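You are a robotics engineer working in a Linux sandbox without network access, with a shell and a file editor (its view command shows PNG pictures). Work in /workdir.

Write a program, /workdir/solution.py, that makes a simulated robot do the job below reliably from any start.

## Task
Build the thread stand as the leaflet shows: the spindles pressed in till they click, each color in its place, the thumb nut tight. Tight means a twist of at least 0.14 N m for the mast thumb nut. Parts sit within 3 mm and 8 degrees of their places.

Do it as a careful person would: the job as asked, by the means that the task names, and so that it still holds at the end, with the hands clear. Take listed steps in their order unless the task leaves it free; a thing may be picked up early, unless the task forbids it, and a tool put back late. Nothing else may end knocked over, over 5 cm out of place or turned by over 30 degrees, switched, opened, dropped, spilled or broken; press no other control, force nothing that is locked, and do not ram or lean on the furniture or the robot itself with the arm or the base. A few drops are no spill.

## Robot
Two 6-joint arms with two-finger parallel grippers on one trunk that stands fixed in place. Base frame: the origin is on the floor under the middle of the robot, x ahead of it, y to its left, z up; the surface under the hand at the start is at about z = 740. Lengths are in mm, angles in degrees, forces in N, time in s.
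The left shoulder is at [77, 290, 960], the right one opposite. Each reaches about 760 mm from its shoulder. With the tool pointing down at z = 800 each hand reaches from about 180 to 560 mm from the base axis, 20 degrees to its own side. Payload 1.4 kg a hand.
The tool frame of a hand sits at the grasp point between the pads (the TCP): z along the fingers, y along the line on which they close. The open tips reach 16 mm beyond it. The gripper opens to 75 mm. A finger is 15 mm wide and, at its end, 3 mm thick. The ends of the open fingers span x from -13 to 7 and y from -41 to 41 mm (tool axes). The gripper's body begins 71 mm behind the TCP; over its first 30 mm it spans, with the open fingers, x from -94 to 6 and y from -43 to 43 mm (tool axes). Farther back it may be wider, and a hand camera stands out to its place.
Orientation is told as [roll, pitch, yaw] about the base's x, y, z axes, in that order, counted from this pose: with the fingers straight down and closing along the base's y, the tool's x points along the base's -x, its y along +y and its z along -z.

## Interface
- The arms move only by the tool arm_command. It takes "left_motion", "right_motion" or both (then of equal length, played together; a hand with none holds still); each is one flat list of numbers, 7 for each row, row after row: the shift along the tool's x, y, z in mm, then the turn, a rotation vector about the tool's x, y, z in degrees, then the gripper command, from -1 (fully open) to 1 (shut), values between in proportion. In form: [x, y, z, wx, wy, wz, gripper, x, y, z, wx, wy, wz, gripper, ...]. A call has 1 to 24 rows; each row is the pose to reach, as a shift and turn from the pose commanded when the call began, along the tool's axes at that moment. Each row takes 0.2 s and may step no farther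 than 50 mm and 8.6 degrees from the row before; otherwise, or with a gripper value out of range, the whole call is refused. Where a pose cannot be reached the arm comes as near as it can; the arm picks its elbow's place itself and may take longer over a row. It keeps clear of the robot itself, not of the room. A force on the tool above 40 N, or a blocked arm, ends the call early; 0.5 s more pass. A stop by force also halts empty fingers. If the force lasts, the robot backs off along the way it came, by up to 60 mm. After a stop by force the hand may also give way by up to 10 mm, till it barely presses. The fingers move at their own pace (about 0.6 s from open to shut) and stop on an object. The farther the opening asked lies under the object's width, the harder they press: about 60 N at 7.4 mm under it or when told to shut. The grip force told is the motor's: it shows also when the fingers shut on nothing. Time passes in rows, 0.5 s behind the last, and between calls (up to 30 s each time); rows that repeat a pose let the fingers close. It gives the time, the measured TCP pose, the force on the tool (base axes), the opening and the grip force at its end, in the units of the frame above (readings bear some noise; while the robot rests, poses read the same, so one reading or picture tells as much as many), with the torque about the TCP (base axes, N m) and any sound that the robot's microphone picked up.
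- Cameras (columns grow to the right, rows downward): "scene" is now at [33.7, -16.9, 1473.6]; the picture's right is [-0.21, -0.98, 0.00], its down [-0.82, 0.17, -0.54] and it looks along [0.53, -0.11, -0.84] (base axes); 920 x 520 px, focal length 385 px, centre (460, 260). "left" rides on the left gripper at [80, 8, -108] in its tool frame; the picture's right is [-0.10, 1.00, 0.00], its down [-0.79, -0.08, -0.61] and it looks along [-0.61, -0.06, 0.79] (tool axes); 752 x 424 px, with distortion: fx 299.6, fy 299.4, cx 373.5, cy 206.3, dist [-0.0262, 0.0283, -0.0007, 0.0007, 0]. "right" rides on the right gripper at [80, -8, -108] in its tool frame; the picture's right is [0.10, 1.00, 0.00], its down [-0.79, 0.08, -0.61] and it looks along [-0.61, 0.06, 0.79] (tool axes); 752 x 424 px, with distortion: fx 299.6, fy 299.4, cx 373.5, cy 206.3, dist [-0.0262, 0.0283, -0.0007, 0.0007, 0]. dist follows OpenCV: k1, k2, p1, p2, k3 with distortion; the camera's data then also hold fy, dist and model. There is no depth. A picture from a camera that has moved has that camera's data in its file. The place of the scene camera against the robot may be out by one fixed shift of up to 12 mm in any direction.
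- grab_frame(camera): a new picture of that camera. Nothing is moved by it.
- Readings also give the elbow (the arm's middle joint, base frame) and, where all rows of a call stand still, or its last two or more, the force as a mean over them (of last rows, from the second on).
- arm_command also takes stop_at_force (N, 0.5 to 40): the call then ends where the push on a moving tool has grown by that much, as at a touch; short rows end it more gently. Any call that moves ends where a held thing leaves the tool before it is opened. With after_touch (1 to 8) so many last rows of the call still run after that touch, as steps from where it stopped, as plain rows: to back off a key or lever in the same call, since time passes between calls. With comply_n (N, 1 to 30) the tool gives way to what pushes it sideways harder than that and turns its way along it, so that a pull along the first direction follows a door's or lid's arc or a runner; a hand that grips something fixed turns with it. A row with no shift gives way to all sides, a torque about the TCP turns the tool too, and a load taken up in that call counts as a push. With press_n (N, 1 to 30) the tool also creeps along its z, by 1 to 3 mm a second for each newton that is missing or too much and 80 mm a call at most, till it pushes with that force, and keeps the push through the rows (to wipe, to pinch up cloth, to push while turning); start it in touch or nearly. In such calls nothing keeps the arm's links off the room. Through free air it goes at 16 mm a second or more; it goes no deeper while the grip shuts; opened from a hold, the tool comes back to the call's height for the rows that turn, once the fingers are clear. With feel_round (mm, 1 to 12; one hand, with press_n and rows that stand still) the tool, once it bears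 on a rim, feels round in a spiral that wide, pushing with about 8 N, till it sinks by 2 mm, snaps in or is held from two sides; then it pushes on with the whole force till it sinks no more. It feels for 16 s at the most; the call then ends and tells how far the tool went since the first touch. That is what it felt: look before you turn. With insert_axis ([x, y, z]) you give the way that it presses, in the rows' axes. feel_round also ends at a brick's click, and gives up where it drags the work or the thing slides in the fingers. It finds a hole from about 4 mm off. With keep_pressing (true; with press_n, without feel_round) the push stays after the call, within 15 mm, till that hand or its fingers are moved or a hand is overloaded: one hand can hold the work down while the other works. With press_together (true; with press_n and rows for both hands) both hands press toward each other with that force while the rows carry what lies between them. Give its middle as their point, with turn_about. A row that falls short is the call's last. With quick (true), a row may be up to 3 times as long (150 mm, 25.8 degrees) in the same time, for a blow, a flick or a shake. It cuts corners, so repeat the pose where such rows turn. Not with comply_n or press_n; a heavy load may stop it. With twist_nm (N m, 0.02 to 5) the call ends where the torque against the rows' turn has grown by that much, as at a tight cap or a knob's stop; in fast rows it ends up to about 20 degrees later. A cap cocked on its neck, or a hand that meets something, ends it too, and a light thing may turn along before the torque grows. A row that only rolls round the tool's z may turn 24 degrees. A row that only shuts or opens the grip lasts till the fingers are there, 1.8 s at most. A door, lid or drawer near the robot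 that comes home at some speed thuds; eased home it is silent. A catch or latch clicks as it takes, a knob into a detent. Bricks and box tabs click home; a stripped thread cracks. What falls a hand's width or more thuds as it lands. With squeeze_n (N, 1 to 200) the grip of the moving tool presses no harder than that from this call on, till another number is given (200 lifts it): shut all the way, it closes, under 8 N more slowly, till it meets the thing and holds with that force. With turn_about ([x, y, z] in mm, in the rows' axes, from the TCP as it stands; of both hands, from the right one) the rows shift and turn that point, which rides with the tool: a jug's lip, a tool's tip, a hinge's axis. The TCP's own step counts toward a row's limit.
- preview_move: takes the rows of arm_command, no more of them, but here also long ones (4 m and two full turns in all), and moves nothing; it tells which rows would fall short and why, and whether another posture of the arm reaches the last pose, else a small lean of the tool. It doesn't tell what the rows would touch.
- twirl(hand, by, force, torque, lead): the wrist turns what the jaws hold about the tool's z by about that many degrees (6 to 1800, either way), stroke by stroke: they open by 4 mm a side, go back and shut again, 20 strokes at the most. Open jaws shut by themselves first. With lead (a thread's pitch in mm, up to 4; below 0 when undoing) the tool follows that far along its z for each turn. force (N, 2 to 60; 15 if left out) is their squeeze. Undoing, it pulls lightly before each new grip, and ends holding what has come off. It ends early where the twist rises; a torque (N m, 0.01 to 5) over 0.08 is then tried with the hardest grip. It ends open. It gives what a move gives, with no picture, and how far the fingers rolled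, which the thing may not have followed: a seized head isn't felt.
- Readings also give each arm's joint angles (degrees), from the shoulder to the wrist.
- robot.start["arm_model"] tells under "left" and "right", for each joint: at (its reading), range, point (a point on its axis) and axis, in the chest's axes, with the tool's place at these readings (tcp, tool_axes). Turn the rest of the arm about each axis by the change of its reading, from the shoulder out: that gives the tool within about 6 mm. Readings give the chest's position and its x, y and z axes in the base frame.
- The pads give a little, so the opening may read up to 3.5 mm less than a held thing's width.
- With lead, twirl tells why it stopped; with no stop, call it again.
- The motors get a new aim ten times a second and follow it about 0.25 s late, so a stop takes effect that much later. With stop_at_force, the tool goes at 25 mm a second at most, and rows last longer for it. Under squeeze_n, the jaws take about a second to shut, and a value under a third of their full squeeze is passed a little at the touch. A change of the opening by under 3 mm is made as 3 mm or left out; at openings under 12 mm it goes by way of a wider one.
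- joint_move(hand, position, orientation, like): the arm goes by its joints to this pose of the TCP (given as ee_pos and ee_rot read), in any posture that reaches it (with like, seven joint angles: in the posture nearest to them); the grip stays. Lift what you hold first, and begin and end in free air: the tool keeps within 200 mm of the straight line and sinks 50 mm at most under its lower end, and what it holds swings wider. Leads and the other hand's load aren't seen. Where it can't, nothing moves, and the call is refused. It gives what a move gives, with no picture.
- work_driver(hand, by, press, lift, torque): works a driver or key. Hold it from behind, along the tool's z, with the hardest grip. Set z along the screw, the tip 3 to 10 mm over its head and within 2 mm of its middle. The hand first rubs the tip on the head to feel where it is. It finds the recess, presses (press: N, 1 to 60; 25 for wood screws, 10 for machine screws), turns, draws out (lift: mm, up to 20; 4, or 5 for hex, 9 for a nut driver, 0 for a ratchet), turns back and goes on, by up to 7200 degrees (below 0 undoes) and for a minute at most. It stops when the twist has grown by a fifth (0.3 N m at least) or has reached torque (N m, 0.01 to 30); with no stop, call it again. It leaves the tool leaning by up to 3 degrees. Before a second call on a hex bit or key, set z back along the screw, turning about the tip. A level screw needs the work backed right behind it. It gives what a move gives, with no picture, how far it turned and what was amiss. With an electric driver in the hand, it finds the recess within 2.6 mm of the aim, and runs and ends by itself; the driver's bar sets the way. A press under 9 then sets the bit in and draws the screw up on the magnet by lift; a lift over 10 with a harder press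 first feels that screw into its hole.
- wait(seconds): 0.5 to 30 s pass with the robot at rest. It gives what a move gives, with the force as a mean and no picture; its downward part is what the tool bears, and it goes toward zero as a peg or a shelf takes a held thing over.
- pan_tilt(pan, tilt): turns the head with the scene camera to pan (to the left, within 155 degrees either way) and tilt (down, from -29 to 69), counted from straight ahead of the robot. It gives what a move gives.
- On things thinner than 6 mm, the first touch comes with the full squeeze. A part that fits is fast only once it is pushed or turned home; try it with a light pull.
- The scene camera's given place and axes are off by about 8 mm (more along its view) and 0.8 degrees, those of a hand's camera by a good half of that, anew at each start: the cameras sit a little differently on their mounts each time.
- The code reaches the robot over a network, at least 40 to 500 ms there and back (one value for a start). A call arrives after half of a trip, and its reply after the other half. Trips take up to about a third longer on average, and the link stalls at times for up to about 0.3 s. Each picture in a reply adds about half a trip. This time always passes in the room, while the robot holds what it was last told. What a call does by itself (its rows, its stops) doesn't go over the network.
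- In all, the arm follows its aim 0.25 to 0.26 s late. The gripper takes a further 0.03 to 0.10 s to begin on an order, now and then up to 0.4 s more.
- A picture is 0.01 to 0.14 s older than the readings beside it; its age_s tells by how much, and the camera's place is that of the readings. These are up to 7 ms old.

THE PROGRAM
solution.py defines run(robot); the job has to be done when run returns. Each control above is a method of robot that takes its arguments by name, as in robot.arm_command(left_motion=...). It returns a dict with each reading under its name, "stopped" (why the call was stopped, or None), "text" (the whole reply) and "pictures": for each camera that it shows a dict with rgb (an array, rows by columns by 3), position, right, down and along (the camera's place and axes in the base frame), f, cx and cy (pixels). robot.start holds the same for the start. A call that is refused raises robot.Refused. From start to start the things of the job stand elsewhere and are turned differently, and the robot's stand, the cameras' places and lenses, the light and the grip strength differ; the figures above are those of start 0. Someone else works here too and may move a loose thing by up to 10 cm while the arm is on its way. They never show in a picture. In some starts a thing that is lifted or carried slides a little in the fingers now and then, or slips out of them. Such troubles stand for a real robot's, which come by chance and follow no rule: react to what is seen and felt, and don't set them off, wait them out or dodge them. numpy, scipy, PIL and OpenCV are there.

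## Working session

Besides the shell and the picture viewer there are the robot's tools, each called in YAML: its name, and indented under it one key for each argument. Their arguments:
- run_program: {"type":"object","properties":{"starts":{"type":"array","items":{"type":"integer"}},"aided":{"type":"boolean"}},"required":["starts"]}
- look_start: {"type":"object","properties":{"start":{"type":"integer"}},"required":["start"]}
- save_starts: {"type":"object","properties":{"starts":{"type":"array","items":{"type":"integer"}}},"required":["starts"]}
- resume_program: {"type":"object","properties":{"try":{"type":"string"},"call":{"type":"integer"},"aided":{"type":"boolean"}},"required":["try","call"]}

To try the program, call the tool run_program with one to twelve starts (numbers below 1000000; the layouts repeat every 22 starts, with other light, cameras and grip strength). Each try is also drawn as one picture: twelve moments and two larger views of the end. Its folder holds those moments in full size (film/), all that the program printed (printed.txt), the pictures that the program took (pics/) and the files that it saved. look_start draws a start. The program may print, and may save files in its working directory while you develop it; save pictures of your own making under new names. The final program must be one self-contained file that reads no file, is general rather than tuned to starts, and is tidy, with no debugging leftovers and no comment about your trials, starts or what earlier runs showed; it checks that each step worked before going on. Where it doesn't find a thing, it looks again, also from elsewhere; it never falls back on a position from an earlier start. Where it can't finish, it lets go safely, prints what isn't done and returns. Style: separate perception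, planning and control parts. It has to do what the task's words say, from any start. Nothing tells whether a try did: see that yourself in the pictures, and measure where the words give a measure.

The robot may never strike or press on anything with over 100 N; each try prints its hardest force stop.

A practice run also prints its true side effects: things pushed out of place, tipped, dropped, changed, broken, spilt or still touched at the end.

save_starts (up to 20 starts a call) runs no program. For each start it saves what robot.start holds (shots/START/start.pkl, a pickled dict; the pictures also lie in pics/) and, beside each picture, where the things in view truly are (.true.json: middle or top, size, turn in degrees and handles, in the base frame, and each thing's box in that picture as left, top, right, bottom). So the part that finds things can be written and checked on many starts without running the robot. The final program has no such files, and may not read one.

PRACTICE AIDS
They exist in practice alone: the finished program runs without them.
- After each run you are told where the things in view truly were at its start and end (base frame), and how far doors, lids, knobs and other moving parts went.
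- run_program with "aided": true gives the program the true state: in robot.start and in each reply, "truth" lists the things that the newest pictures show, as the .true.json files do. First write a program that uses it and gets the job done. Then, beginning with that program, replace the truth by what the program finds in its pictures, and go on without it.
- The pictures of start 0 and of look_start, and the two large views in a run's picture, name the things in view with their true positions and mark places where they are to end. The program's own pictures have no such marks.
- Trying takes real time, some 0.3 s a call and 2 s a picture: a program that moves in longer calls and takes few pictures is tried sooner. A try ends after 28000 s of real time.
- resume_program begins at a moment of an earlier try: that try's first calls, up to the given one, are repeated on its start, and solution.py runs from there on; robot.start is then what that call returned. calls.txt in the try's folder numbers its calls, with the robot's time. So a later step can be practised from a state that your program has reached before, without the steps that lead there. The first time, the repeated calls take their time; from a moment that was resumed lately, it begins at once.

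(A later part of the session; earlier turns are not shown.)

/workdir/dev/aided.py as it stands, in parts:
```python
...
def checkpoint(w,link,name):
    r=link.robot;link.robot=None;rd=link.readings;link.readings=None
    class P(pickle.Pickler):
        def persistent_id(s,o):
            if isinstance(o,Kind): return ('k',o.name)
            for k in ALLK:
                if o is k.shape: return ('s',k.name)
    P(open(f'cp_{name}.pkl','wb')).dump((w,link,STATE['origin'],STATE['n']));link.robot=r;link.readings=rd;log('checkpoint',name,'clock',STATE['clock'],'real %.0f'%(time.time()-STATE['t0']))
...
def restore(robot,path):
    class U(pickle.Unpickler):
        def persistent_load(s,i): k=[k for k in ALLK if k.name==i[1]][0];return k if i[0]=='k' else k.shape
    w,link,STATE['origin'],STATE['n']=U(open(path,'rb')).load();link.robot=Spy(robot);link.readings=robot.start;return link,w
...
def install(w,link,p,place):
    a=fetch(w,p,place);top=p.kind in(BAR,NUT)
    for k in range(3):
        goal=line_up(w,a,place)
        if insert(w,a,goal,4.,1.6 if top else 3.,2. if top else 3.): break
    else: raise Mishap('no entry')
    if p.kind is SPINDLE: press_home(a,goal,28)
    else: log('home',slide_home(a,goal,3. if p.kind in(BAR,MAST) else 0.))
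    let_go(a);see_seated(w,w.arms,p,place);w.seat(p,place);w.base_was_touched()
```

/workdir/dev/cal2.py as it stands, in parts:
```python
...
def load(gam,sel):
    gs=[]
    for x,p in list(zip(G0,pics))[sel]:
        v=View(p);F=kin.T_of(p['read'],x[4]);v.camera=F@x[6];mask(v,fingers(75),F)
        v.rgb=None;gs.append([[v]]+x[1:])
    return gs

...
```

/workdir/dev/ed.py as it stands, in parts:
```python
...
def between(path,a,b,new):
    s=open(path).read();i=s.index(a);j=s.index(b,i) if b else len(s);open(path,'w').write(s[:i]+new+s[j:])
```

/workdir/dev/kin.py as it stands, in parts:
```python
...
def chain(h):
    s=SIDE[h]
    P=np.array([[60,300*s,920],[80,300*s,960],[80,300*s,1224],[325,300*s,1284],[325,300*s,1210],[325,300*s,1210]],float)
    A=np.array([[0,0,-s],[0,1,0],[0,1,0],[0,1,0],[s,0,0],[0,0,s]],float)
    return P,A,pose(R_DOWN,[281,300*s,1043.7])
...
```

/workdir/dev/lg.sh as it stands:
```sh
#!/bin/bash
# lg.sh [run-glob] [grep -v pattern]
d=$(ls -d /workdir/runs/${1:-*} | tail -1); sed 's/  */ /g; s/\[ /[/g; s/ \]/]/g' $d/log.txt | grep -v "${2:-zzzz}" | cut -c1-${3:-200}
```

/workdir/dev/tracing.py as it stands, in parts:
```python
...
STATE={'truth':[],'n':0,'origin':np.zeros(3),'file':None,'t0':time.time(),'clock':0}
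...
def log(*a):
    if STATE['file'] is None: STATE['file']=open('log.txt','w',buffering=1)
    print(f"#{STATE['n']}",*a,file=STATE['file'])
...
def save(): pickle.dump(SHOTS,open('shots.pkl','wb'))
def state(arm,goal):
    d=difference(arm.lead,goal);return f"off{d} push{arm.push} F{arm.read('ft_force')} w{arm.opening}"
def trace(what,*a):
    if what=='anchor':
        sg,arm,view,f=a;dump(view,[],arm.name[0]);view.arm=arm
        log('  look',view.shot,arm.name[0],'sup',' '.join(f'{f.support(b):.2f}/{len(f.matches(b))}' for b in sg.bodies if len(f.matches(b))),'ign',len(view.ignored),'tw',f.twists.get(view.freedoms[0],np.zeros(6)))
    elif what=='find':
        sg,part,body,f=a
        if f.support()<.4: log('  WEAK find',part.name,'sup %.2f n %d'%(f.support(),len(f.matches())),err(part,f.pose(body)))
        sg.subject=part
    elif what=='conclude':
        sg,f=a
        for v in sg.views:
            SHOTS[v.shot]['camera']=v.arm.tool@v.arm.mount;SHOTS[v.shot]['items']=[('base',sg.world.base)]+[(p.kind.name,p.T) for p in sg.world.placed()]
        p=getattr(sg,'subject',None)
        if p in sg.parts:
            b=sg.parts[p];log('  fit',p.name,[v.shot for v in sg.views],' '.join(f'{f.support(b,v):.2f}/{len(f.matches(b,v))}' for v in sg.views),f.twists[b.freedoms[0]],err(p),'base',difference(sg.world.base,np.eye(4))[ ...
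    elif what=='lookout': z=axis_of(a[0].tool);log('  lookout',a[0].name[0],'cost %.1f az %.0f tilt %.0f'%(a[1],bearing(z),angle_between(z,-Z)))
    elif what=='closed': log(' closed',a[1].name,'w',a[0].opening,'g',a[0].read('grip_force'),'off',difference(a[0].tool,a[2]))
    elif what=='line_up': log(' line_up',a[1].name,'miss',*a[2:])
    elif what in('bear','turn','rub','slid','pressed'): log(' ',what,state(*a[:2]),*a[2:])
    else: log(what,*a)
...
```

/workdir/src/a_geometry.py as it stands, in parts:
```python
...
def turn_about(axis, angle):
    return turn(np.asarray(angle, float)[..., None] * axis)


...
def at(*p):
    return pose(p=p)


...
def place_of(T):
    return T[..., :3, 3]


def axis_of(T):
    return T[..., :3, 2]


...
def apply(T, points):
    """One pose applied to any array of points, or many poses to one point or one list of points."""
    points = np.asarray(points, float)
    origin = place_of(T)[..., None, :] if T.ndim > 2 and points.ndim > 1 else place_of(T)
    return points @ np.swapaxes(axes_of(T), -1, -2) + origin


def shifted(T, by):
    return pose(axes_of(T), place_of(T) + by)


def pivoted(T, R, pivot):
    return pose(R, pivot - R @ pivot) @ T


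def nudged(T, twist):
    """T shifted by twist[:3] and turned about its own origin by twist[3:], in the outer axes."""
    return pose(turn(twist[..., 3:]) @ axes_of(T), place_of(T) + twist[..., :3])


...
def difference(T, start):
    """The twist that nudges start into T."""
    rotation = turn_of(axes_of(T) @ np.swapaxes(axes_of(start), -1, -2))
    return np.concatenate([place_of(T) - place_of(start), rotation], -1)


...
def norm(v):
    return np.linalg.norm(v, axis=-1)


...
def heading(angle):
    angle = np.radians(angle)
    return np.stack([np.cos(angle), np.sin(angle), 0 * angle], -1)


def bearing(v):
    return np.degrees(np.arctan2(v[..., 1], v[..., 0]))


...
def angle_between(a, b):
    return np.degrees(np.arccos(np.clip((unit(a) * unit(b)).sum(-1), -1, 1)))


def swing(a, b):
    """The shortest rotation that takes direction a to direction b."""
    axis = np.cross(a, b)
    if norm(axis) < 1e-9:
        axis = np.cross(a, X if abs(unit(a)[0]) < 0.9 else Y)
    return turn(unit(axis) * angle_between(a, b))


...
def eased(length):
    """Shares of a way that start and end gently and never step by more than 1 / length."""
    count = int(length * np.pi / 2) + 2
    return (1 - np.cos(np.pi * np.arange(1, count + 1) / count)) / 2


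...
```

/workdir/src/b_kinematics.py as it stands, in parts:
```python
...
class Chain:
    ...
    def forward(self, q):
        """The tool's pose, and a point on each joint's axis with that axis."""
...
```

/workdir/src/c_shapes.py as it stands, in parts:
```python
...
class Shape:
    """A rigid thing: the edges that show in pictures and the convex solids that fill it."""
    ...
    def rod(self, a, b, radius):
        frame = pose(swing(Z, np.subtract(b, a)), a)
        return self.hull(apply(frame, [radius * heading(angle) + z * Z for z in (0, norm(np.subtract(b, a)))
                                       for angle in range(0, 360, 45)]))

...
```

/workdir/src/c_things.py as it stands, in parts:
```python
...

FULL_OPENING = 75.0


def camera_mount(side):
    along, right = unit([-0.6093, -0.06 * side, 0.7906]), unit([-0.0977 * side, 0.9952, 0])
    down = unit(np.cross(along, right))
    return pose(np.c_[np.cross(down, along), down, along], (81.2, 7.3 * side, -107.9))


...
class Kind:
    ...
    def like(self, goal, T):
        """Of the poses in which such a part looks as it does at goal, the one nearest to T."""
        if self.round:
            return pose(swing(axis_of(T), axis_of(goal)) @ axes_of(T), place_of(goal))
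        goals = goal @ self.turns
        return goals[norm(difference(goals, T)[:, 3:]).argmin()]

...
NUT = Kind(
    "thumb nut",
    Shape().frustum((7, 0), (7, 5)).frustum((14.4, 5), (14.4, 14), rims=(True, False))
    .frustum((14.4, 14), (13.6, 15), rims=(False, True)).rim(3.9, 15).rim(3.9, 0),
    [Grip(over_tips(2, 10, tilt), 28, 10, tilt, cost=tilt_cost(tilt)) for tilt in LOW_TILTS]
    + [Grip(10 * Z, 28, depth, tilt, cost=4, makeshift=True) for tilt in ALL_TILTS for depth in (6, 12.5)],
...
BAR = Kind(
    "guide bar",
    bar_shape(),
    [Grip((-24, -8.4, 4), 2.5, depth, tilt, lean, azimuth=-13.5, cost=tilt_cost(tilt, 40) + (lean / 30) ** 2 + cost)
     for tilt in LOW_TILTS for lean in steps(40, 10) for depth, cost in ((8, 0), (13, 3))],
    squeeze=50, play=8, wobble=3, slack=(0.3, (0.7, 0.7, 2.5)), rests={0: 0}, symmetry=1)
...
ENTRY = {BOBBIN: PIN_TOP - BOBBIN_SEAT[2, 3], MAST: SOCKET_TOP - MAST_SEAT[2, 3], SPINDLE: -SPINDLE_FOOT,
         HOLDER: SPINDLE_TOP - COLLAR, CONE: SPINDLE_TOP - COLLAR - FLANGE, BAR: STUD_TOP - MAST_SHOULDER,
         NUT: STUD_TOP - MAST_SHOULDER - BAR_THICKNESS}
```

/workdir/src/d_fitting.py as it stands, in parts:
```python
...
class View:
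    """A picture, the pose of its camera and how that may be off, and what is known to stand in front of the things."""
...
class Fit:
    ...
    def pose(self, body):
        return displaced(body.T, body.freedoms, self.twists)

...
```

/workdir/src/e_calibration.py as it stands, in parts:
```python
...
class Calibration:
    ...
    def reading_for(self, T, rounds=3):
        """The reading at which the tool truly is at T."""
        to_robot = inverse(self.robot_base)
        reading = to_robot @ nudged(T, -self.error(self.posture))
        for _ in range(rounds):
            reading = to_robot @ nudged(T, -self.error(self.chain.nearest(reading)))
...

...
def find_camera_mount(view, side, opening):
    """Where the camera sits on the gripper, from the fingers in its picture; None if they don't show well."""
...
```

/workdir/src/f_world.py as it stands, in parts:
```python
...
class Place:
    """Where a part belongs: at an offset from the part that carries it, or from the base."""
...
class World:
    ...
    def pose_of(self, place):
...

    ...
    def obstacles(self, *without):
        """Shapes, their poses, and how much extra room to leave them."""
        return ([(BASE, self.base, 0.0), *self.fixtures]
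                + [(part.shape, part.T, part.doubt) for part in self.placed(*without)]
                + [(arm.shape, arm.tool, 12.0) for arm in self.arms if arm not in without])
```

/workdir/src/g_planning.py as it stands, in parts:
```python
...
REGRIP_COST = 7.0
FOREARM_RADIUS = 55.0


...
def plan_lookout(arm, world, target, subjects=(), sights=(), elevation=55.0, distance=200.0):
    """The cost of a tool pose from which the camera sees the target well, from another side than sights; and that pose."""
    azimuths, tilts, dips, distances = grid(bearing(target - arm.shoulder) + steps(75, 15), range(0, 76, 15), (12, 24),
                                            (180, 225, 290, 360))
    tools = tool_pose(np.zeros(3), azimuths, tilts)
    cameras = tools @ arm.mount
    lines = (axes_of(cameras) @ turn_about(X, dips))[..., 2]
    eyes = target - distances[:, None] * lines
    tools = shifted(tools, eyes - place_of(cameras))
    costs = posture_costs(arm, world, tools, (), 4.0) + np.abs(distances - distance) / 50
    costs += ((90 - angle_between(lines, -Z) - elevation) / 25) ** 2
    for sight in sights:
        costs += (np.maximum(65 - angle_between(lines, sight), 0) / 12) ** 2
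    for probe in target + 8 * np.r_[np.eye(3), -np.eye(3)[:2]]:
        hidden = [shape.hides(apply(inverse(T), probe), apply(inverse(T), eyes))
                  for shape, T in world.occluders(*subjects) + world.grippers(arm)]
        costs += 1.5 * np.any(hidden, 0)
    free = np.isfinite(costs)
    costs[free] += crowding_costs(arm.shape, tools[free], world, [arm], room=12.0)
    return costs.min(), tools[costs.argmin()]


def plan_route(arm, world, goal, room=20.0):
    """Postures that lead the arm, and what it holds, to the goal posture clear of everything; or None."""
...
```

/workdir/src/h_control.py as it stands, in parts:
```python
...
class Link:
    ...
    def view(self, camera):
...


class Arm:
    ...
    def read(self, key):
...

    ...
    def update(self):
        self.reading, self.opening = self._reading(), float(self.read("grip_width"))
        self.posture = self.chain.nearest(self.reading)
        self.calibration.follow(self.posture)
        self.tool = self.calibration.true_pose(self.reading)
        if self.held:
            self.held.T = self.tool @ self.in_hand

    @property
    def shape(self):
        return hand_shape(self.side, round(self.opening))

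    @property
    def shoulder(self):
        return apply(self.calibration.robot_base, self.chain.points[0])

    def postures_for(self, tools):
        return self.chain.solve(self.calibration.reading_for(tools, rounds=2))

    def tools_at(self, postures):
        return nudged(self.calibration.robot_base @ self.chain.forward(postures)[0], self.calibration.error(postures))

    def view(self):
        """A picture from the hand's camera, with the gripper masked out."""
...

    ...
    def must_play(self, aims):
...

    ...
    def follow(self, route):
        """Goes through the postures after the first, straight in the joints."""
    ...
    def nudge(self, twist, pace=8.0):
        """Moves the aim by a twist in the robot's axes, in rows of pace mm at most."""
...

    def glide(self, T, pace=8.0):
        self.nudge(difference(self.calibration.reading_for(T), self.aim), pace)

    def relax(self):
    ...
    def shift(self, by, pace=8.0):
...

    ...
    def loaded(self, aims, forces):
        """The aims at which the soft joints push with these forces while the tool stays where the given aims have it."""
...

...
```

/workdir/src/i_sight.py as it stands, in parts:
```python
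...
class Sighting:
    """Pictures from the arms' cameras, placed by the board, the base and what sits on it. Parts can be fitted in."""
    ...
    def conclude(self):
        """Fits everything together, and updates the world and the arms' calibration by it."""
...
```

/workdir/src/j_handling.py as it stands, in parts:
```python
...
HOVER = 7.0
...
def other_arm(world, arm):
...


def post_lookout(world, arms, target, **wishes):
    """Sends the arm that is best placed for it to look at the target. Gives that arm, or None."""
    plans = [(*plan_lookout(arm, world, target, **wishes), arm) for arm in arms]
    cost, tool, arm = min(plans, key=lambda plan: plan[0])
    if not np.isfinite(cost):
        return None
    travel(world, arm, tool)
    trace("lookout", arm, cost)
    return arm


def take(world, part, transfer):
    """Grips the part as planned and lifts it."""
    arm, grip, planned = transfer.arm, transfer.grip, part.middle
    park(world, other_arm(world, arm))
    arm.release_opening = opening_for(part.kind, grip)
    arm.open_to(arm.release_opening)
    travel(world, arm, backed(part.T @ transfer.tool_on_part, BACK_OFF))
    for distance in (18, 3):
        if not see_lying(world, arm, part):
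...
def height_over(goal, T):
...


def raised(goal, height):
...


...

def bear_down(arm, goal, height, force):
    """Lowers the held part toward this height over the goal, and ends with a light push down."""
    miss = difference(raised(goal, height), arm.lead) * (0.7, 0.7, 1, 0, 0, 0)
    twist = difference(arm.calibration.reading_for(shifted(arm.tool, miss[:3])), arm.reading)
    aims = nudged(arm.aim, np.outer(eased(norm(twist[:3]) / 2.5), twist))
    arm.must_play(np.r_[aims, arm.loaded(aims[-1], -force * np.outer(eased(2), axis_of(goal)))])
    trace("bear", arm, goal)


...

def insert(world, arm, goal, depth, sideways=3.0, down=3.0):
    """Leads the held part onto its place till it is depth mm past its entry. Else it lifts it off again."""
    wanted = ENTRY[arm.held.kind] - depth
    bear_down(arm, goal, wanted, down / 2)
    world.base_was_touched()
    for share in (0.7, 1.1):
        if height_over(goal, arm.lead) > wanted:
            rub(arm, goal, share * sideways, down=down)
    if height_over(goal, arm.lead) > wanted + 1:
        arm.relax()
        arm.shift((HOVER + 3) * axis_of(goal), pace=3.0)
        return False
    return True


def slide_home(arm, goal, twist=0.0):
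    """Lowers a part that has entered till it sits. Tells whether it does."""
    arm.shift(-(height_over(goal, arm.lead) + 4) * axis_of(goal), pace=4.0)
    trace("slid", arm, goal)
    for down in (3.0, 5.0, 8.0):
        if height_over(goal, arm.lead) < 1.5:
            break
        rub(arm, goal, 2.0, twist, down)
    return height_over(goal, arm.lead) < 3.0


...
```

```bash
cd /workdir; python3 - <<'E'
import sys;sys.path.insert(0,'dev');from ed import *
sub('src/g_planning.py','''    """The cost of a tool pose from which the camera sees the target well, from another side than sights; and that pose."""''','''    """Tool poses from which the camera sees the target well, from other sides than sights; each after its cost."""''')
sub('src/g_planning.py','''    return costs.min(), tools[costs.argmin()]
''','''    return [(costs[i], arm, tools[i]) for i in np.flatnonzero(np.isfinite(costs))]
''')
sub('src/g_planning.py','''        costs += (np.maximum(65 - angle_between(lines, sight), 0) / 12) ** 2''','''        costs += (np.maximum(np.abs(angle_between(lines, sight) - 90) - 35, 0) / 12) ** 2''')
between('src/j_handling.py','    plans = [(*plan_lookout','def take','''    plans = [plan for arm in arms for plan in plan_lookout(arm, world, target, **wishes)]
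    for cost, arm, tool in sorted(plans, key=lambda plan: plan[0])[:30:3]:
        route = plan_route(arm, world, arm.postures_for(tool))
        trace("lookout", arm, cost, tool, route)
        if route:
            arm.follow(route)
            return arm
    return None


''')
sub('dev/tracing.py',"z=axis_of(a[0].tool);log('  lookout',a[0].name[0],'cost %.1f az %.0f tilt %.0f'%(a[1],bearing(z),angle_between(z,-Z)))","z=axis_of(a[2]);log('  lookout',a[0].name[0],'cost %.1f az %.0f tilt %.0f'%(a[1],bearing(z),angle_between(z,-Z)),place_of(a[2]).round(),'legs',a[3] and len(a[3])-1)")
sub('src/f_world.py','''                + [(arm.shape, arm.tool, 12.0) for arm in self.arms if arm not in without])''','''                + [(*body, 12.0) for arm in self.arms if arm not in without for body in arm.bodies])''')
sub('src/h_control.py','''    @property
    def shoulder(self):''','''    @property
    def bodies(self):
        """The hand and the forearm: their shapes and poses."""
        elbow, wrist = apply(self.calibration.robot_base, self.chain.forward(self.posture)[1][2:4])
        return [(self.shape, self.tool), (FOREARM, pose(swing(Z, wrist - elbow), elbow))]

    @property
    def shoulder(self):''')
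sub('src/c_things.py','''FULL_OPENING = 75.0
''','''FULL_OPENING = 75.0
FOREARM_RADIUS = 55.0
FOREARM = Shape().rod((0, 0, -40), (0, 0, 290), FOREARM_RADIUS)
''')
sub('src/g_planning.py','FOREARM_RADIUS = 55.0\n','')
E
export OMP_NUM_THREADS=1 OPENBLAS_NUM_THREADS=1; time python3 dev/fake.py 11; sed 's/  */ /g; s/\[ /[/g; s/ \]/]/g' /tmp/fake/log.txt | cut -c1-170 | grep -v " look " | sed -n '17,$p'
```

```text
#39 lookout r cost 3.7 az 79 tilt 45 [18. -138. 125.] legs 1
#43 fit mast [9, 10] 0.83/48 0.74/85 [-0.37 -0.13 0.17 0.02 0.36 -0.64] err[-1.27 -4.1 1.21] tilt 1.3/1 base [0.05 0.21 0.02]
#43 line_up mast miss [-2. 5.2 -12.24 0.45 1.26 1.82] False
#45 lookout r cost 7.5 az 34 tilt 75 [-154. -133. 107.] legs None
#45 lookout r cost 9.3 az 49 tilt 60 [-98. -161. 165.] legs 2
#49 fit mast [11, 12] 0.82/48 0.81/158 [-0.37 -0.18 0.01 -0.01 0.42 -0.23] err[-0.44 0.6 0.61] tilt 0.2/0 base [0.05 0.21 0.02]
#49 line_up mast miss [-0.32 -4.64 -0.61 -0.14 -0.1 -0.61] False
#51 lookout r cost 12.4 az 64 tilt 30 [-14. -112. 255.] legs 2
#55 fit mast [13, 14] 0.82/48 0.77/183 [-0.21 -0.21 -0.2 -0.01 0.09 -0.18] err[0.58 0.74 -0.5] tilt 0.4/0 base [0.05 0.21 0.02]
#55 line_up mast miss [-1. -1.19 0.5 -0.36 0.25 -0.29] True
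#57 bear off[-7.17 5.75 13.13 1.74 1.87 -0.1] push[-0.01 -0. -0.] F[0. 0. 0.] w11.0
#58 slid off[0.48 0.28 -0.42 1.76 1.87 0.] push[-8.1 2.54 2.94] F[0. 0. 0.] w11.0
#58 home True
#63 fit mast [15, 16] 0.78/212 0.80/174 [-0.05 -0.18 -0.56 1.68 1.94 0.15] err[0.53 0.93 -0.67] tilt 2.6/2 base [-0.01 0.27 -0.08]
#63 note seated True [-0.05 -0.18 -0.56 1.68 1.94 0.15]
#63 checkpoint mast clock 94.39999999999999 real 13
#63 PLAN guide bar right True cost 3.1 az-14 tilt50 lean0 hold az-14 tilt50 lean0 [-29.96 -6.97 9.14]
#69 fit guide bar [17] 0.75/258 [0.75 0.32 0.03 -0.01 0.1 -0.06] err[0.65 1.32 0.03] tilt 0.1/0 base [-0.01 0.27 -0.08]
#71 fit guide bar [18] 0.76/224 [-0.17 0.08 0.03 0.01 0. -0.03] err[0.48 1.39 0.06] tilt 0.1/0 base [-0.01 0.27 -0.08]
#74 closed guide bar w 1.5 g 0.0 off [-0.3 0.09 1.1 0.05 0.01 0.03]
#76 fit guide bar [19] 0.74/200 [-0.15 -0.04 0.09 0.01 -0.07 0.07] err[0.26 1.33 0.02] tilt 0.0/0 base [-0.01 0.27 -0.08]
#78 lookout l cost 4.7 az -74 tilt 60 [-1. 139. 326.] legs 1
#82 fit guide bar [20, 21] 0.74/201 0.73/171 [-0.26 -0.03 0.1 0.01 -0.07 0.] err[-3.12 2.25 0.04] tilt 0.2/1 base [0.54 -0.34 -0.03]
#82 line_up guide bar miss [6.4 -5.41 -10.17 1.23 1.01 0.56] True
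#86 fit guide bar [22, 23] 0.73/200 0.72/177 [-0.32 -0.03 0.1 0.02 -0.07 0.] err[-3.02 2.73 0.25] tilt 1.0/1 base [0.58 -0.13 -0.29]
#86 line_up guide bar miss [0.33 -0.15 -1.98 0.25 0.27 -1.95] True
#88 bear off[-2.25 -1.07 9.27 -0.59 1.05 0.82] push[-0.01 -0.01 0.01] F[0. 0. 0.] w1.5
#89 slid off[-6.25 5.06 0.44 -0.61 0.96 0.83] push[1.43 -0.62 -1.17] F[0. 0. 0.] w1.5
#89 home True
#94 fit guide bar [24, 25] 0.77/183 0.76/251 [-1.35 4.01 -0.46 -0.43 2.1 4.12] err[-2.62 2.3 -0.39] tilt 2.0/2 base [-0.14 1.33 -1.49]
#94 note seated True [-1.03 4.12 -0.39 -0.28 2.05 4.15]
#94 checkpoint bar clock 146.20000000000005 real 16
#94 lookout r cost 1.0 az 24 tilt 15 [-144. -76. 83.] legs 2
#97 fit thumb nut [26] 0.58/95 [0.15 1.48 -0. -0. -0.01 -0.] err[0.3 1.48 -0.] tilt 0.0/0 base [0.03 0.32 -0.1]
#97 PLAN thumb nut right True cost 1.3 az50 tilt50 lean-0 hold az0 tilt50 lean0 [-7.66 0. 17.84]
#102 fit thumb nut [27] 0.57/142 [-0.56 -0.25 0.03 0.01 -0. 0.] err[-0.26 1.23 0.03] tilt 0.0/0 base [0.06 0.25 -0.09]
#104 fit thumb nut [28] 0.57/151 [0.58 0.09 0.04 0.04 -0.01 0.] err[0.32 1.32 0.07] tilt 0.0/0 base [0.03 0.17 -0.07]
#107 closed thumb nut w 27.0 g 0.0 off [-0.2 -0.25 1.12 -0.04 -0.02 0.02]
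#109 fit thumb nut [29] 0.62/111 [-0.75 -0.8 1.22 -2.86 2.71 0.08] err[-1.17 -0.06 0.55] tilt 3.8/0 base [0.15 0.13 -0.08]
#112 lookout l cost 1.9 az -44 tilt 60 [-17. 50. 307.] legs 1
#116 fit thumb nut [30, 31] 0.62/111 0.46/52 [-0.26 0.09 1.04 -3.09 1.72 0.54] err[-0.17 1.38 -0.39] tilt 1.7/5 base [0.06 0.26 -0.07]
#116 line_up thumb nut miss [-5.76 5.78 -10.1 -0.83 1.42 0.05] True
#120 fit thumb nut [32, 33] 0.60/111 0.52/58 [-0.49 -0.34 1.04 -2.88 1.67 0.57] err[-0.38 0.65 0.11] tilt 1.8/4 base [-0.01 0.33 -0.07]
#120 line_up thumb nut miss [0.05 -0.01 -1.58 -0.23 0.32 0.01] True
#120 checkpoint nut clock 189.0 real 21
real	0m21.289s
user	0m20.755s
sys	0m0.145s
```

```bash
cd /workdir; python3 - <<'E'
import sys;sys.path.insert(0,'dev');from ed import *
sub('src/j_handling.py','bear_down(arm, goal, wanted, down / 2)','bear_down(arm, goal, wanted, 0.8)')
sub('src/j_handling.py','''    arm.shift(-(height_over(goal, arm.lead) + 4) * axis_of(goal), pace=4.0)
''','''    arm.glide(shifted(arm.tool, -height_over(goal, arm.lead) * axis_of(goal)), pace=6.0, force=-1.5 * axis_of(goal))
''')
sub('src/h_control.py','''    def glide(self, T, pace=8.0):
        self.nudge(difference(self.calibration.reading_for(T), self.aim), pace)
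''','''    def glide(self, T, pace=8.0, force=np.zeros(3)):
        """Sends the tool straight to T, there to push with this force."""
        self.nudge(difference(self.loaded(self.calibration.reading_for(T), force), self.aim), pace)
''')
E
```

```text
(no output)
```

run_program:
  starts: [11]
  aided: true

```text
start 11: the program ran to its end; ended at 11 s after 7 calls; force stops 0; side effects: none; picture: runs/017_start11/film.png
truly, at the start (base frame, mm): cone holder middle [566.0, 268.0, 765.0], turned 33.0 degrees; red thread cone middle [570.0, -309.0, 780.0], turned 59.0 degrees; cone holder middle [417.0, 263.0, 762.0], turned -17.0 degrees; yellow thread cone middle [507.0, -376.0, 769.0], turned -5.0 degrees; cone holder middle [473.0, 386.0, 765.0], turned 144.0 degrees; blue thread cone middle [474.0, -234.0, 780.0], turned 144.0 degrees; square mast middle [638.0, 214.0, 765.0], turned 44.0 degrees; guide bar middle [627.0, -170.0, 763.0], turned -90.0 degrees; wound bobbin middle [628.0, 55.0, 757.0], turned -90.0 degrees; spindle middle [473.0, 282.0, 797.0], turned -90.0 degrees; spindle middle [473.0, 240.0, 797.0], turned -90.0 degrees; spindle middle [473.0, 198.0, 797.0], turned -90.0 degrees; mast thumb nut middle [396.0, -28.0, 747.0], turned 95.0 degrees; thread stand base middle [505.0, 30.0, 771.0], turned -90.0 degrees; thread stand parts board middle [558.0, 30.0, 753.0], turned -90.0 degrees
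truly, at the end (base frame, mm): cone holder middle [566.0, 268.0, 765.0], turned 33.0 degrees; red thread cone middle [570.0, -309.0, 780.0], turned 59.0 degrees; cone holder middle [417.0, 263.0, 762.0], turned -17.0 degrees; yellow thread cone middle [507.0, -376.0, 769.0], turned -5.0 degrees; cone holder middle [473.0, 386.0, 765.0], turned 144.0 degrees; blue thread cone middle [474.0, -234.0, 780.0], turned 144.0 degrees; square mast middle [638.0, 214.0, 765.0], turned 44.0 degrees; guide bar middle [627.0, -170.0, 763.0], turned -90.0 degrees; wound bobbin middle [628.0, 55.0, 757.0], turned -90.0 degrees; spindle middle [473.0, 282.0, 797.0], turned -90.0 degrees; spindle middle [473.0, 240.0, 797.0], turned -90.0 degrees; spindle middle [473.0, 198.0, 797.0], turned -90.0 degrees; mast thumb nut middle [396.0, -28.0, 747.0], turned 95.0 degrees; thread stand base middle [505.0, 30.0, 771.0], turned -90.0 degrees; thread stand parts board middle [558.0, 30.0, 753.0], turned -90.0 degrees
truly, parts that move: jar sealer head slides from 0 (shut) to 36 (open) mm: 0.2 at the start, 0.2 to 0.2 on the way, 0.2 at the end
```

```bash
cd /workdir; dev/lg.sh "017*" zzz 170 | sed -n '12,$p'
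```

```text
 starts = [search(view, [fingers], {freedom: np.r_[axis_of(view.camera) * depth, 0, 0, 0]}, freedom, 30)
 ~~~~~~^^^^^^^^^^^^^^^^^^^^^^^^^^^^^^^^^^^^^^^^^^^^^^^^^^^^^^^^^^^^^^^^^^^^^^^^^^^^^^^^^^^^^^^
 File "/workdir/src/d_fitting.py", line 208, in search
 seen = outlines([view], bodies, twists, [freedom], others, gap)
 File "/workdir/src/d_fitting.py", line 201, in outlines
 every = [Outline(view, body, twists, freedoms, [*others, *placed[:i], *placed[i + 1:]], gap)
 ~~~~~~~^^^^^^^^^^^^^^^^^^^^^^^^^^^^^^^^^^^^^^^^^^^^^^^^^^^^^^^^^^^^^^^^^^^^^^^^^^^^
 File "/workdir/src/d_fitting.py", line 185, in __init__
 points, self.pixels, self.normals = visible_edges(self.seen, body.shape, T, others, gap)
 ~~~~~~~~~~~~~^^^^^^^^^^^^^^^^^^^^^^^^^^^^^^^^^^^^^^^
 File "/workdir/src/d_fitting.py", line 104, in visible_edges
 keep[keep] = ~shape.hides(eye, points[keep])
 ~~~~~~~~~~~^^^^^^^^^^^^^^^^^^^
 File "/workdir/src/c_shapes.py", line 81, in hides
 if not (norm(np.cross(unit(points - eye), self.middle - eye)) < self.radius + 1).any():
 ^^^^^^^^^^^
 val = self.func(instance)
 File "/workdir/src/c_shapes.py", line 108, in middle
 return np.mean(self.bounds, 0)
 ^^^^^^^^^^^
 val = self.func(instance)
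 File "/workdir/src/c_shapes.py", line 104, in bounds
 return self.samples.min(0), self.samples.max(0)
 ^^^^^^^^^^^^
 val = self.func(instance)
 File "/workdir/src/c_shapes.py", line 99, in samples
 points = np.concatenate(between_corners)
ValueError: need at least one array to concatenate
```

```bash
cd /workdir; python3 - <<'E'
import sys;sys.path.insert(0,'dev');from ed import *
sub('src/c_shapes.py','''        if not (norm(np.cross(unit''','''        if not self.solids or not (norm(np.cross(unit''')
E
python3 - <<'E'
import sys;sys.path[:0]=['src','dev']
from dbg import *;from e_calibration import *
for i in range(0,22,3):
    st=pickle.load(open(f'shots/{i}/start.pkl','rb'))
    for n,s in (('left',1),('right',-1)):
        m=find_camera_mount(View(st['pictures'][n]),s,st[n+'_grip_width']);print(i,n,None if m is None else difference(m,camera_mount(s)))
E
```

```text
0 left [-1.92  1.71  6.84 -0.15 -0.2  -0.2 ]
0 right [ 4.04 -2.21  0.05 -0.15  0.16  0.11]
3 left [-1.2  -4.33 -5.68  0.37 -0.17 -0.12]
3 right [ 0.88 -3.41 -8.02 -0.31  0.02  0.21]
6 left [ 7.86 -1.42 -5.74 -0.4  -0.21  0.16]
6 right [ 5.12 -3.44 -0.35  0.15 -0.38 -0.01]
9 left [-0.14  2.77 -2.8   0.08 -0.5   0.03]
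9 right [-2.48  0.08 -1.7   0.35  0.06 -0.06]
12 left [ 2.1   0.39 -0.47 -0.36 -0.2   0.01]
12 right [-1.95  1.14 -0.07  0.24 -0.08 -0.15]
15 left [-1.29 -1.05  1.17  0.41  0.17 -0.27]
15 right [ 0.14 -2.89  1.15  0.34 -0.19 -0.16]
18 left [-5.73  2.24 10.41 -0.08 -0.37  0.08]
18 right [-2.38  3.28  7.34 -0.37 -0.3   0.38]
21 left [ 4.62  0.61 -6.45 -0.06 -0.04  0.17]
21 right [-2.35  4.44  1.86  0.3  -0.32 -0.25]
```

run_program:
  starts: [11]
  aided: true

```text
start 11: the program ran to its end; ended at 268 s after 147 calls; force stops 0; side effects: wj mast nut is still touched; picture: runs/018_start11/film.png
truly, at the start (base frame, mm): cone holder middle [566.0, 268.0, 765.0], turned 33.0 degrees; red thread cone middle [570.0, -309.0, 780.0], turned 59.0 degrees; cone holder middle [417.0, 263.0, 762.0], turned -17.0 degrees; yellow thread cone middle [507.0, -376.0, 769.0], turned -5.0 degrees; cone holder middle [473.0, 386.0, 765.0], turned 144.0 degrees; blue thread cone middle [474.0, -234.0, 780.0], turned 144.0 degrees; square mast middle [638.0, 214.0, 765.0], turned 44.0 degrees; guide bar middle [627.0, -170.0, 763.0], turned -90.0 degrees; wound bobbin middle [628.0, 55.0, 757.0], turned -90.0 degrees; spindle middle [473.0, 282.0, 797.0], turned -90.0 degrees; spindle middle [473.0, 240.0, 797.0], turned -90.0 degrees; spindle middle [473.0, 198.0, 797.0], turned -90.0 degrees; mast thumb nut middle [396.0, -28.0, 747.0], turned 95.0 degrees; thread stand base middle [505.0, 30.0, 771.0], turned -90.0 degrees; thread stand parts board middle [558.0, 30.0, 753.0], turned -90.0 degrees
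truly, at the end (base frame, mm): cone holder middle [566.0, 268.0, 765.0], turned 33.0 degrees; red thread cone middle [570.0, -309.0, 780.0], turned 59.0 degrees; cone holder middle [417.0, 263.0, 762.0], turned -17.0 degrees; yellow thread cone middle [507.0, -376.0, 769.0], turned -5.0 degrees; cone holder middle [473.0, 386.0, 765.0], turned 144.0 degrees; blue thread cone middle [474.0, -234.0, 780.0], turned 144.0 degrees; square mast middle [541.0, 29.0, 866.0], turned -1.0 degrees; guide bar middle [510.0, 30.0, 955.0], turned -92.0 degrees; wound bobbin middle [628.0, 55.0, 757.0], turned -90.0 degrees; spindle middle [473.0, 282.0, 797.0], turned -90.0 degrees; spindle middle [473.0, 240.0, 797.0], turned -90.0 degrees; spindle middle [473.0, 198.0, 797.0], turned -90.0 degrees; mast thumb nut middle [541.0, 29.0, 986.0], turned 99.0 degrees; thread stand base middle [502.0, 30.0, 771.0], turned -91.0 degrees; thread stand parts board middle [558.0, 30.0, 753.0], turned -90.0 degrees
truly, parts that move: jar sealer head slides from 0 (shut) to 36 (open) mm: 0.2 at the start, 0.2 to 0.2 on the way, 0.2 at the end
```

```bash
cd /workdir; dev/lg.sh "018*" zzz 170 | sed -n '3,$p'
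```

```text
#4 lookout l cost 0.3 az -46 tilt 15 [-53. 63. 147.] legs 1
#7 mount [-1.94 3.93 1.81 -0.16 -0.02 0.14]
#8 look 0 l sup 0.77/143 0.72/406 ign 0 tw [-2.34 -6.21 2.55 -1.15 -2.81 1.61]
#8 lookout l cost 0.1 az -25 tilt 30 [-59. 86. 85.] legs 1
#10 look 1 l sup 0.72/178 0.74/371 ign 0 tw [-1.86 0.28 2.87 -0.03 -0.09 -0.45]
#10 lookout l cost 0.2 az -16 tilt 15 [24. 125. 125.] legs 1
#12 look 2 l sup 0.77/125 0.73/423 ign 0 tw [1.66 -0.03 -1.98 -0.27 0.13 0.12]
#13 lookout r cost 0.4 az 52 tilt 15 [-47. -68. 147.] legs 1
#16 mount [-3.74 -1.05 -1.35 0.08 -0.16 -0.08]
#17 look 3 r sup 0.75/115 0.70/414 ign 0 tw [-0.53 -3.95 -1.56 -0.32 1.94 -3.46]
#17 lookout r cost 0.2 az 31 tilt 30 [-54. -94. 80.] legs 1
#19 look 4 r sup 0.73/199 0.70/408 ign 0 tw [-0.13 0.75 -0.65 0.23 0.27 0.53]
#19 lookout r cost 0.2 az 23 tilt 15 [24. -129. 122.] legs 1
#21 look 5 r sup 0.57/235 0.65/438 ign 0 tw [0.15 -0.02 0.2 0.06 0.14 -0.13]
#23 checkpoint boot clock 44.6 real 45
#23 PLAN mast left True cost 4.2 az23 tilt26 lean24 hold az0 tilt80 lean0 [-9.85 0. 96.74]
#27 look 6 l sup 0.67/102 0.75/56 ign 0 tw [-0.92 1.5 0.9 -0.09 0.07 0.05]
#27 fit mast [6] 0.70/190 [0.62 1.56 -0.04 0.03 -0.01 0.01] err[0.62 2.06 -0.04] tilt 90.0/90 base [0.13 0.23 0.03]
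#29 look 7 l sup 0.75/45 0.72/35 ign 0 tw [0.86 -2.74 -1.78 0.03 0.09 -0.07]
#29 fit mast [7] 0.79/115 [0.15 0.01 0.01 0.01 0.02 0.11] err[0.77 2.07 -0.03] tilt 90.0/90 base [0.13 0.24 0.03]
#33 closed mast w 11.5 g 52.7 off [-0.33 0.58 0.48 0.14 0.2 0.2]
#35 look 8 l sup 0.75/49 0.71/31 ign 0 tw [0.13 -0.58 -2.24 -0.07 0.16 0.03]
#35 fit mast [8] 0.66/50 [-0.16 0. 0.27 -0.49 0.79 -0.23] err[1.61 0.69 -2.36] tilt 89.5/90 base [0.13 0.3 0.03]
#38 lookout r cost 3.7 az 94 tilt 60 [42. -82. 123.] legs 1
#41 look 9 l sup ign 2 tw [0. 0. 0. 0. 0. 0.]
#42 look 10 r sup 0.60/195 0.61/283 ign 0 tw [-1.59 -0.53 -0.05 -0.17 0.33 -0.04]
#42 fit mast [9, 10] 0.64/49 0.48/101 [-0.54 -0.12 -0.06 0.14 -0.1 -0.39] err[0.09 2.19 -0.33] tilt 2.1/2 base [0.14 0.3 0.03]
#42 line_up mast miss [8.3 -7.91 -5.74 -1.12 -1.75 -1.08] False
#48 lookout r cost 5.2 az 49 tilt 60 [-100. -161. 161.] legs 2
#51 look 11 l sup ign 2 tw [0. 0. 0. 0. 0. 0.]
#52 look 12 r sup 0.47/212 0.67/286 ign 0 tw [-1.74 0.04 0.36 0.01 0.02 0.1]
#52 fit mast [11, 12] 0.73/50 0.56/159 [-0.41 -0.06 0.01 0.09 -0.23 -0.85] err[0.38 0.77 -0.22] tilt 0.2/0 base [0.15 0.3 0.04]
#52 line_up mast miss [-0.51 1.83 0.22 0.15 0.15 0.6] True
#54 bear off[-0.16 0.03 26.96 -0.01 -0.1 -0.43] push[0.86 -0.04 -0.14] F[-0.3 1. 0.4] w11.5
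#55 rub off[-2.14 -2.46 17.2 -0.4 1.14 -1.17] push[-4.15 1.61 0.03] F[3.2 -0.7 -0.9] w11.5
#56 slid off[-1.53 -2.89 4.22 -0.54 1.01 -1.12] push[1.01 -0.28 -2.43] F[0.6 0.5 1.8] w11.5
#57 rub off[-5.79 -3.53 -0.28 -0.71 1.42 -2.25] push[-2.68 1.18 -1.09] F[1.5 -0.8 1.8] w11.2
#57 home True
#61 look 13 l sup ign 2 tw [0. 0. 0. 0. 0. 0.]
#62 look 14 r sup 0.66/210 0.64/268 ign 0 tw [0.24 -0.03 0.12 -0.01 -0.02 0.01]
#62 fit mast [13, 14] 0.70/210 0.60/167 [-0.6 -0.67 -0.35 0.1 -0.08 -1.43] err[-0.78 0.94 0.65] tilt 0.1/0 base [-2.03 1.3 -0.78]
#62 note seated True [-0.61 -0.66 -0.35 0.09 -0.08 -1.43]
#62 checkpoint mast clock 119.2 real 192
#62 PLAN guide bar right True cost 3.2 az-14 tilt50 lean0 hold az-14 tilt50 lean0 [-29.96 -6.97 9.14]
#67 look 15 r sup 0.50/40 ign 3 tw [-1.34 -0.77 -0.99 0.33 0.17 -0.12]
#67 fit guide bar [15] 0.68/258 [-0.39 0.55 0. -0.07 -0.08 0.19] err[-0.49 0.55 0.] tilt 0.1/0 base [-2.03 1.3 -0.78]
#69 look 16 r sup 0.52/36 ign 3 tw [0.66 0.41 0.63 0.1 -0.15 -0.04]
#69 fit guide bar [16] 0.70/235 [0.26 -1.22 -0.06 -0.01 0.01 -0.14] err[-0.23 -0.67 -0.06] tilt 0.1/0 base [-2.03 1.3 -0.78]
#75 closed guide bar w 3.1 g 52.7 off [0.11 -0.93 -0.16 0.12 0.01 0.02]
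#77 look 17 r sup 0.54/71 ign 2 tw [-0.13 0.55 -0.73 0.08 0.05 -0.03]
#77 fit guide bar [17] 0.66/196 [-0.34 0.68 0.47 -0.03 -0.08 4.44] err[-1.21 -1.24 0.5] tilt 1.1/1 base [-2.03 1.3 -0.78]
#80 lookout l cost 5.8 az -59 tilt 60 [-76. 183. 345.] legs 1
#83 look 18 r sup 0.57/34 0.58/116 ign 1 tw [-1.46 -0.05 0.17 -0.22 0.23 0.26]
#84 look 19 l sup 0.64/47 0.46/59 ign 1 tw [-1.11 -1.86 3.71 0.1 -0.05 -0.55]
#84 fit guide bar [18, 19] 0.58/196 0.77/149 [-0.22 0.79 0.44 -0.26 -0.1 4.48] err[-0.63 0.22 0.84] tilt 0.5/0 base [-2.5 1.14 -1.01]
#84 line_up guide bar miss [0.31 -2.55 -6.62 -0.08 -1.04 -1.47] True
#91 look 20 r sup 0.61/41 0.57/122 ign 1 tw [0.33 -0.79 0.4 0.03 0.05 -0.07]
#92 look 21 l sup 0.66/46 0.52/66 ign 1 tw [0.96 -0.58 0.22 0.04 0.03 -0.01]
#92 fit guide bar [20, 21] 0.60/196 0.76/150 [-0.35 0.86 0.5 -0.47 -0.08 4.34] err[-0.9 0.45 0.98] tilt 0.8/1 base [-3.03 1.35 -1.03]
#92 line_up guide bar miss [-1.21 0.84 0.6 -0.02 0.02 0.97] True
#95 bear off[-0.16 1.78 19.43 0.18 -0.5 0.04] push[0.21 -0.06 -0.85] F[-2. -3.5 -0.9] w3.1
#96 rub off[-0.23 1.17 19.1 0.14 -0.68 -0.04] push[-0.18 -0.04 -1.84] F[-1. -0.1 1.3] w3.1
#97 rub off[-0.74 0.88 19.28 0.35 -0.96 -0.23] push[-0.56 -0.14 -1.76] F[0.5 0.7 3.1] w3.1
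#99 lookout l cost 5.8 az -59 tilt 60 [-79. 184. 345.] legs 1
#101 look 22 r sup 0.57/32 0.54/122 ign 1 tw [0.15 0.09 0. 0.05 0.01 0.05]
#102 look 23 l sup 0.62/49 0.51/60 ign 1 tw [0.03 0.03 0.48 -0.04 -0.11 0.]
#102 fit guide bar [22, 23] 0.65/195 0.78/149 [-0.54 0.81 0.42 -0.03 -0.33 4.28] err[-0.78 0.34 0.16] tilt 1.9/2 base [-3.03 1.13 -1.1]
#102 line_up guide bar miss [2.82 -1.07 -2.15 -0.77 1.54 0.31] True
#106 look 24 r sup 0.60/41 0.53/124 ign 1 tw [-0.08 -0.23 0.11 0.01 0.06 0.01]
#107 look 25 l sup 0.62/49 0.53/62 ign 1 tw [0.14 -0.08 0.04 0.01 -0.02 0.02]
#107 fit guide bar [24, 25] 0.55/195 0.76/149 [-0.5 0.83 0.45 0.09 -0.23 4.31] err[-0.89 -0.27 0.27] tilt 0.4/1 base [-3.13 1.2 -1.23]
#107 line_up guide bar miss [-0.28 -0.82 0.7 0.17 -0.39 -0.54] True
#111 bear off[-0.98 -0.55 9.27 -0.25 0.59 -0.05] push[-0.11 -0.11 0.66] F[0.4 0.2 -0.2] w3.1
#112 slid off[-1. 0.63 -0.5 0.04 0.59 0.04] push[-0.05 -0.22 -1.35] F[2.1 3.3 2.] w3.1
#112 home True
#116 look 26 l sup 0.63/48 0.53/42 ign 1 tw [0.03 0.02 0.1 0.01 -0.01 0.]
#117 look 27 r sup 0.61/44 0.55/69 ign 1 tw [0.22 -0.61 0.62 -0.02 0. -0.04]
#117 fit guide bar [26, 27] 0.68/198 0.63/252 [0.42 -0.69 0.15 0.41 -0.36 0.] err[-1.45 2.18 0.71] tilt 0.6/0 base [-3.33 1.53 -1.44]
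#117 note seated True [0.41 -0.69 0.16 0.4 -0.37 0.01]
#117 checkpoint bar clock 215.6 real 359
#117 lookout r cost 1.0 az 39 tilt 15 [-142. -86. 81.] legs 2
#120 look 28 r sup 0.69/95 0.60/198 ign 2 tw [-0.5 -0.17 -0.74 -0.12 0.03 0.03]
#120 fit thumb nut [28] 0.70/90 [0.73 0.86 0.05 -0.01 0.01 -0.] err[0.72 1.02 0.05] tilt 0.0/0 base [-2.05 1.01 -0.81]
#120 PLAN thumb nut right True cost 1.3 az45 tilt45 lean-0 hold az0 tilt45 lean0 [-7.07 0. 18.4]
#124 look 29 r sup 0.70/207 0.67/307 ign 2 tw [-0.15 -0.04 -0.08 -0.02 -0.04 0.01]
#124 fit thumb nut [29] 0.66/136 [-0.03 0.36 0.1 0.03 0.01 -0.] err[0.69 1.38 0.15] tilt 0.0/0 base [-1.85 1.18 -0.9]
#126 look 30 r sup 0.59/161 0.69/255 ign 2 tw [-0.1 -0.47 0.31 0.04 0.02 -0.04]
#126 fit thumb nut [30] 0.59/147 [-0.18 0.49 0.21 0.02 0.03 0.] err[0.51 1.87 0.36] tilt 0.1/0 base [-1.9 1.39 -0.9]
#132 closed thumb nut w 26.6 g 25.3 off [-0.38 -0.19 -0.81 -0.05 -0.02 -0.14]
#134 look 31 r sup 0.67/192 0.68/237 ign 2 tw [-0.04 0.5 0. 0.01 -0.05 -0.]
#134 fit thumb nut [31] 0.62/98 [-0.13 -0.16 -0.18 0.45 -0.27 -0.04] err[1.83 1.76 -0.41] tilt 0.3/0 base [-1.81 1.12 -0.9]
#136 lookout l cost 2.9 az -29 tilt 60 [-94. 68. 325.] legs 1
#138 look 32 r sup 0.59/122 0.38/43 0.69/173 ign 1 tw [-0.95 0.14 0.57 -0.19 0.18 0.06]
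#139 look 33 l sup 0.48/13 0.64/40 0.70/179 ign 1 tw [-0.47 -1.15 2.12 -0.09 -0.01 -0.2]
#139 fit thumb nut [32, 33] 0.63/98 0.56/46 [-0.33 -0.47 -0.02 -0.16 -0.28 -0.05] err[-0.37 0.65 1.09] tilt 0.6/0 base [-1.77 0.8 -0.91]
#139 line_up thumb nut miss [2.46 -2.05 -12.84 0.44 -0.13 0.] True
#144 look 34 r sup 0.61/110 0.46/55 0.66/186 ign 1 tw [0.6 -0.14 0.22 -0.02 -0.02 -0.06]
#145 look 35 l sup 0.49/13 0.63/40 0.66/179 ign 1 tw [0.17 0.06 0.04 -0.01 0.01 0.02]
#145 fit thumb nut [34, 35] 0.64/98 0.52/42 [-0.47 -0.56 -0. 0.08 -0.29 -0.02] err[-0.53 0.57 0.6] tilt 0.6/0 base [-1.73 0.53 -0.92]
#145 line_up thumb nut miss [-0.74 0.06 -0.22 -0.46 -0.06 -0.] True
#147 checkpoint nut clock 268.3 real 419
```

```bash
cd /workdir; python3 - <<'E'
import sys;sys.path.insert(0,'dev');from ed import *
between('src/j_handling.py','def bear_down','def rub','''def tap_in(arm, goal, force=1.5):
    """Lowers the held part onto its entry, in the middle and then round it, till it goes in. Else it lifts it off."""
    entry, axis = ENTRY[arm.held.kind], axis_of(goal)
    spots = [np.zeros(3)] * 3 + list(1.1 * heading(np.arange(5) * 144)) + list(2.2 * heading(30 + np.arange(7) * 154))
    way = (place_of(raised(goal, entry - 1.5)) - place_of(arm.lead)) * (0.7, 0.7, 1)
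    touching = nudged(arm.aim, difference(arm.calibration.reading_for(shifted(arm.tool, way)), arm.reading))
    above = arm.aim
    for spot in spots:
        descent = nudged(above, np.outer(eased(norm(place_of(touching - above)) / 3), difference(touching, above)))
        arm.must_play(np.r_[[above], descent, arm.loaded(touching, -force * np.outer((0.5, 1), axis))])
        trace("bear", arm, goal)
        if height_over(goal, arm.lead) < entry - 2.5:
            return True
        landed = place_of(arm.lead) - place_of(raised(goal, height_over(goal, arm.lead)))
        touching = shifted(touching, 0.8 * (spot - landed))
        above = shifted(touching, 6 * axis)
    arm.glide(shifted(arm.tool, HOVER * axis), pace=3.0)
    return False


''')
between('src/j_handling.py','def insert','def slide_home','')
sub('dev/aided.py','if insert(w,a,goal,4.,1.6 if top else 3.,2. if top else 3.): break','if tap_in(a,goal): break')
E
cat > solution.py <<'E'
import sys;sys.path.insert(0,'/workdir/dev')
from aided import *
def tr(link,h):
    link.view(h.name);log('   truth',*[f"{t['name'][-4:]} {np.array(t['centre'])-STATE['origin']} y{t['yaw']} t{t['tilt']}" for t in STATE['truth'] if t['name'] in('mast thumb nut','guide bar','thread stand base')])
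def run(robot):
  try:
    link,w=restore(robot,'/workdir/runs/018_start11/cp_nut.pkl');of=lambda k:[p for p in w.parts if p.kind is k]
    n=of(NUT)[0];b=of(BAR)[0];a=[a for a in w.arms if a.held][0];h=other_arm(w,a);goal=NUT.like(w.pose_of(Place(at(0,0,8),b)),n.T)
    way=place_of(raised(goal,10.5))-place_of(a.lead);a.shift(way,2.5);trace('bear',a,goal);tr(link,h)
    for f in (1.5,3):
        a.glide(a.tool,force=-f*Z);trace('bear',a,goal);tr(link,h)
    log('az',bearing(axis_of(a.tool)))
    t0=a.tool
    def go(angles,f):
        a.must_play(a.loaded(a.calibration.reading_for(pivoted(t0,turn_about(Z,angles),place_of(goal))),-f*Z));log('turn',state(a,goal),a.read('ft_torque'));tr(link,h)
    go(30*eased(6),1.5)
    go(30-35*eased(6),2);go(-5-35*eased(6),2)
    a.glide(a.tool,force=1.5*Z);trace('bear',a,goal);tr(link,h)
    a.glide(a.tool,force=-1*Z);trace('bear',a,goal);tr(link,h)
    Sighting(w,[a,h]).conclude();checkpoint(w,link,'nut2')
  except Exception: log(traceback.format_exc())
  finally: save()
E
```

```text
(no output)
```

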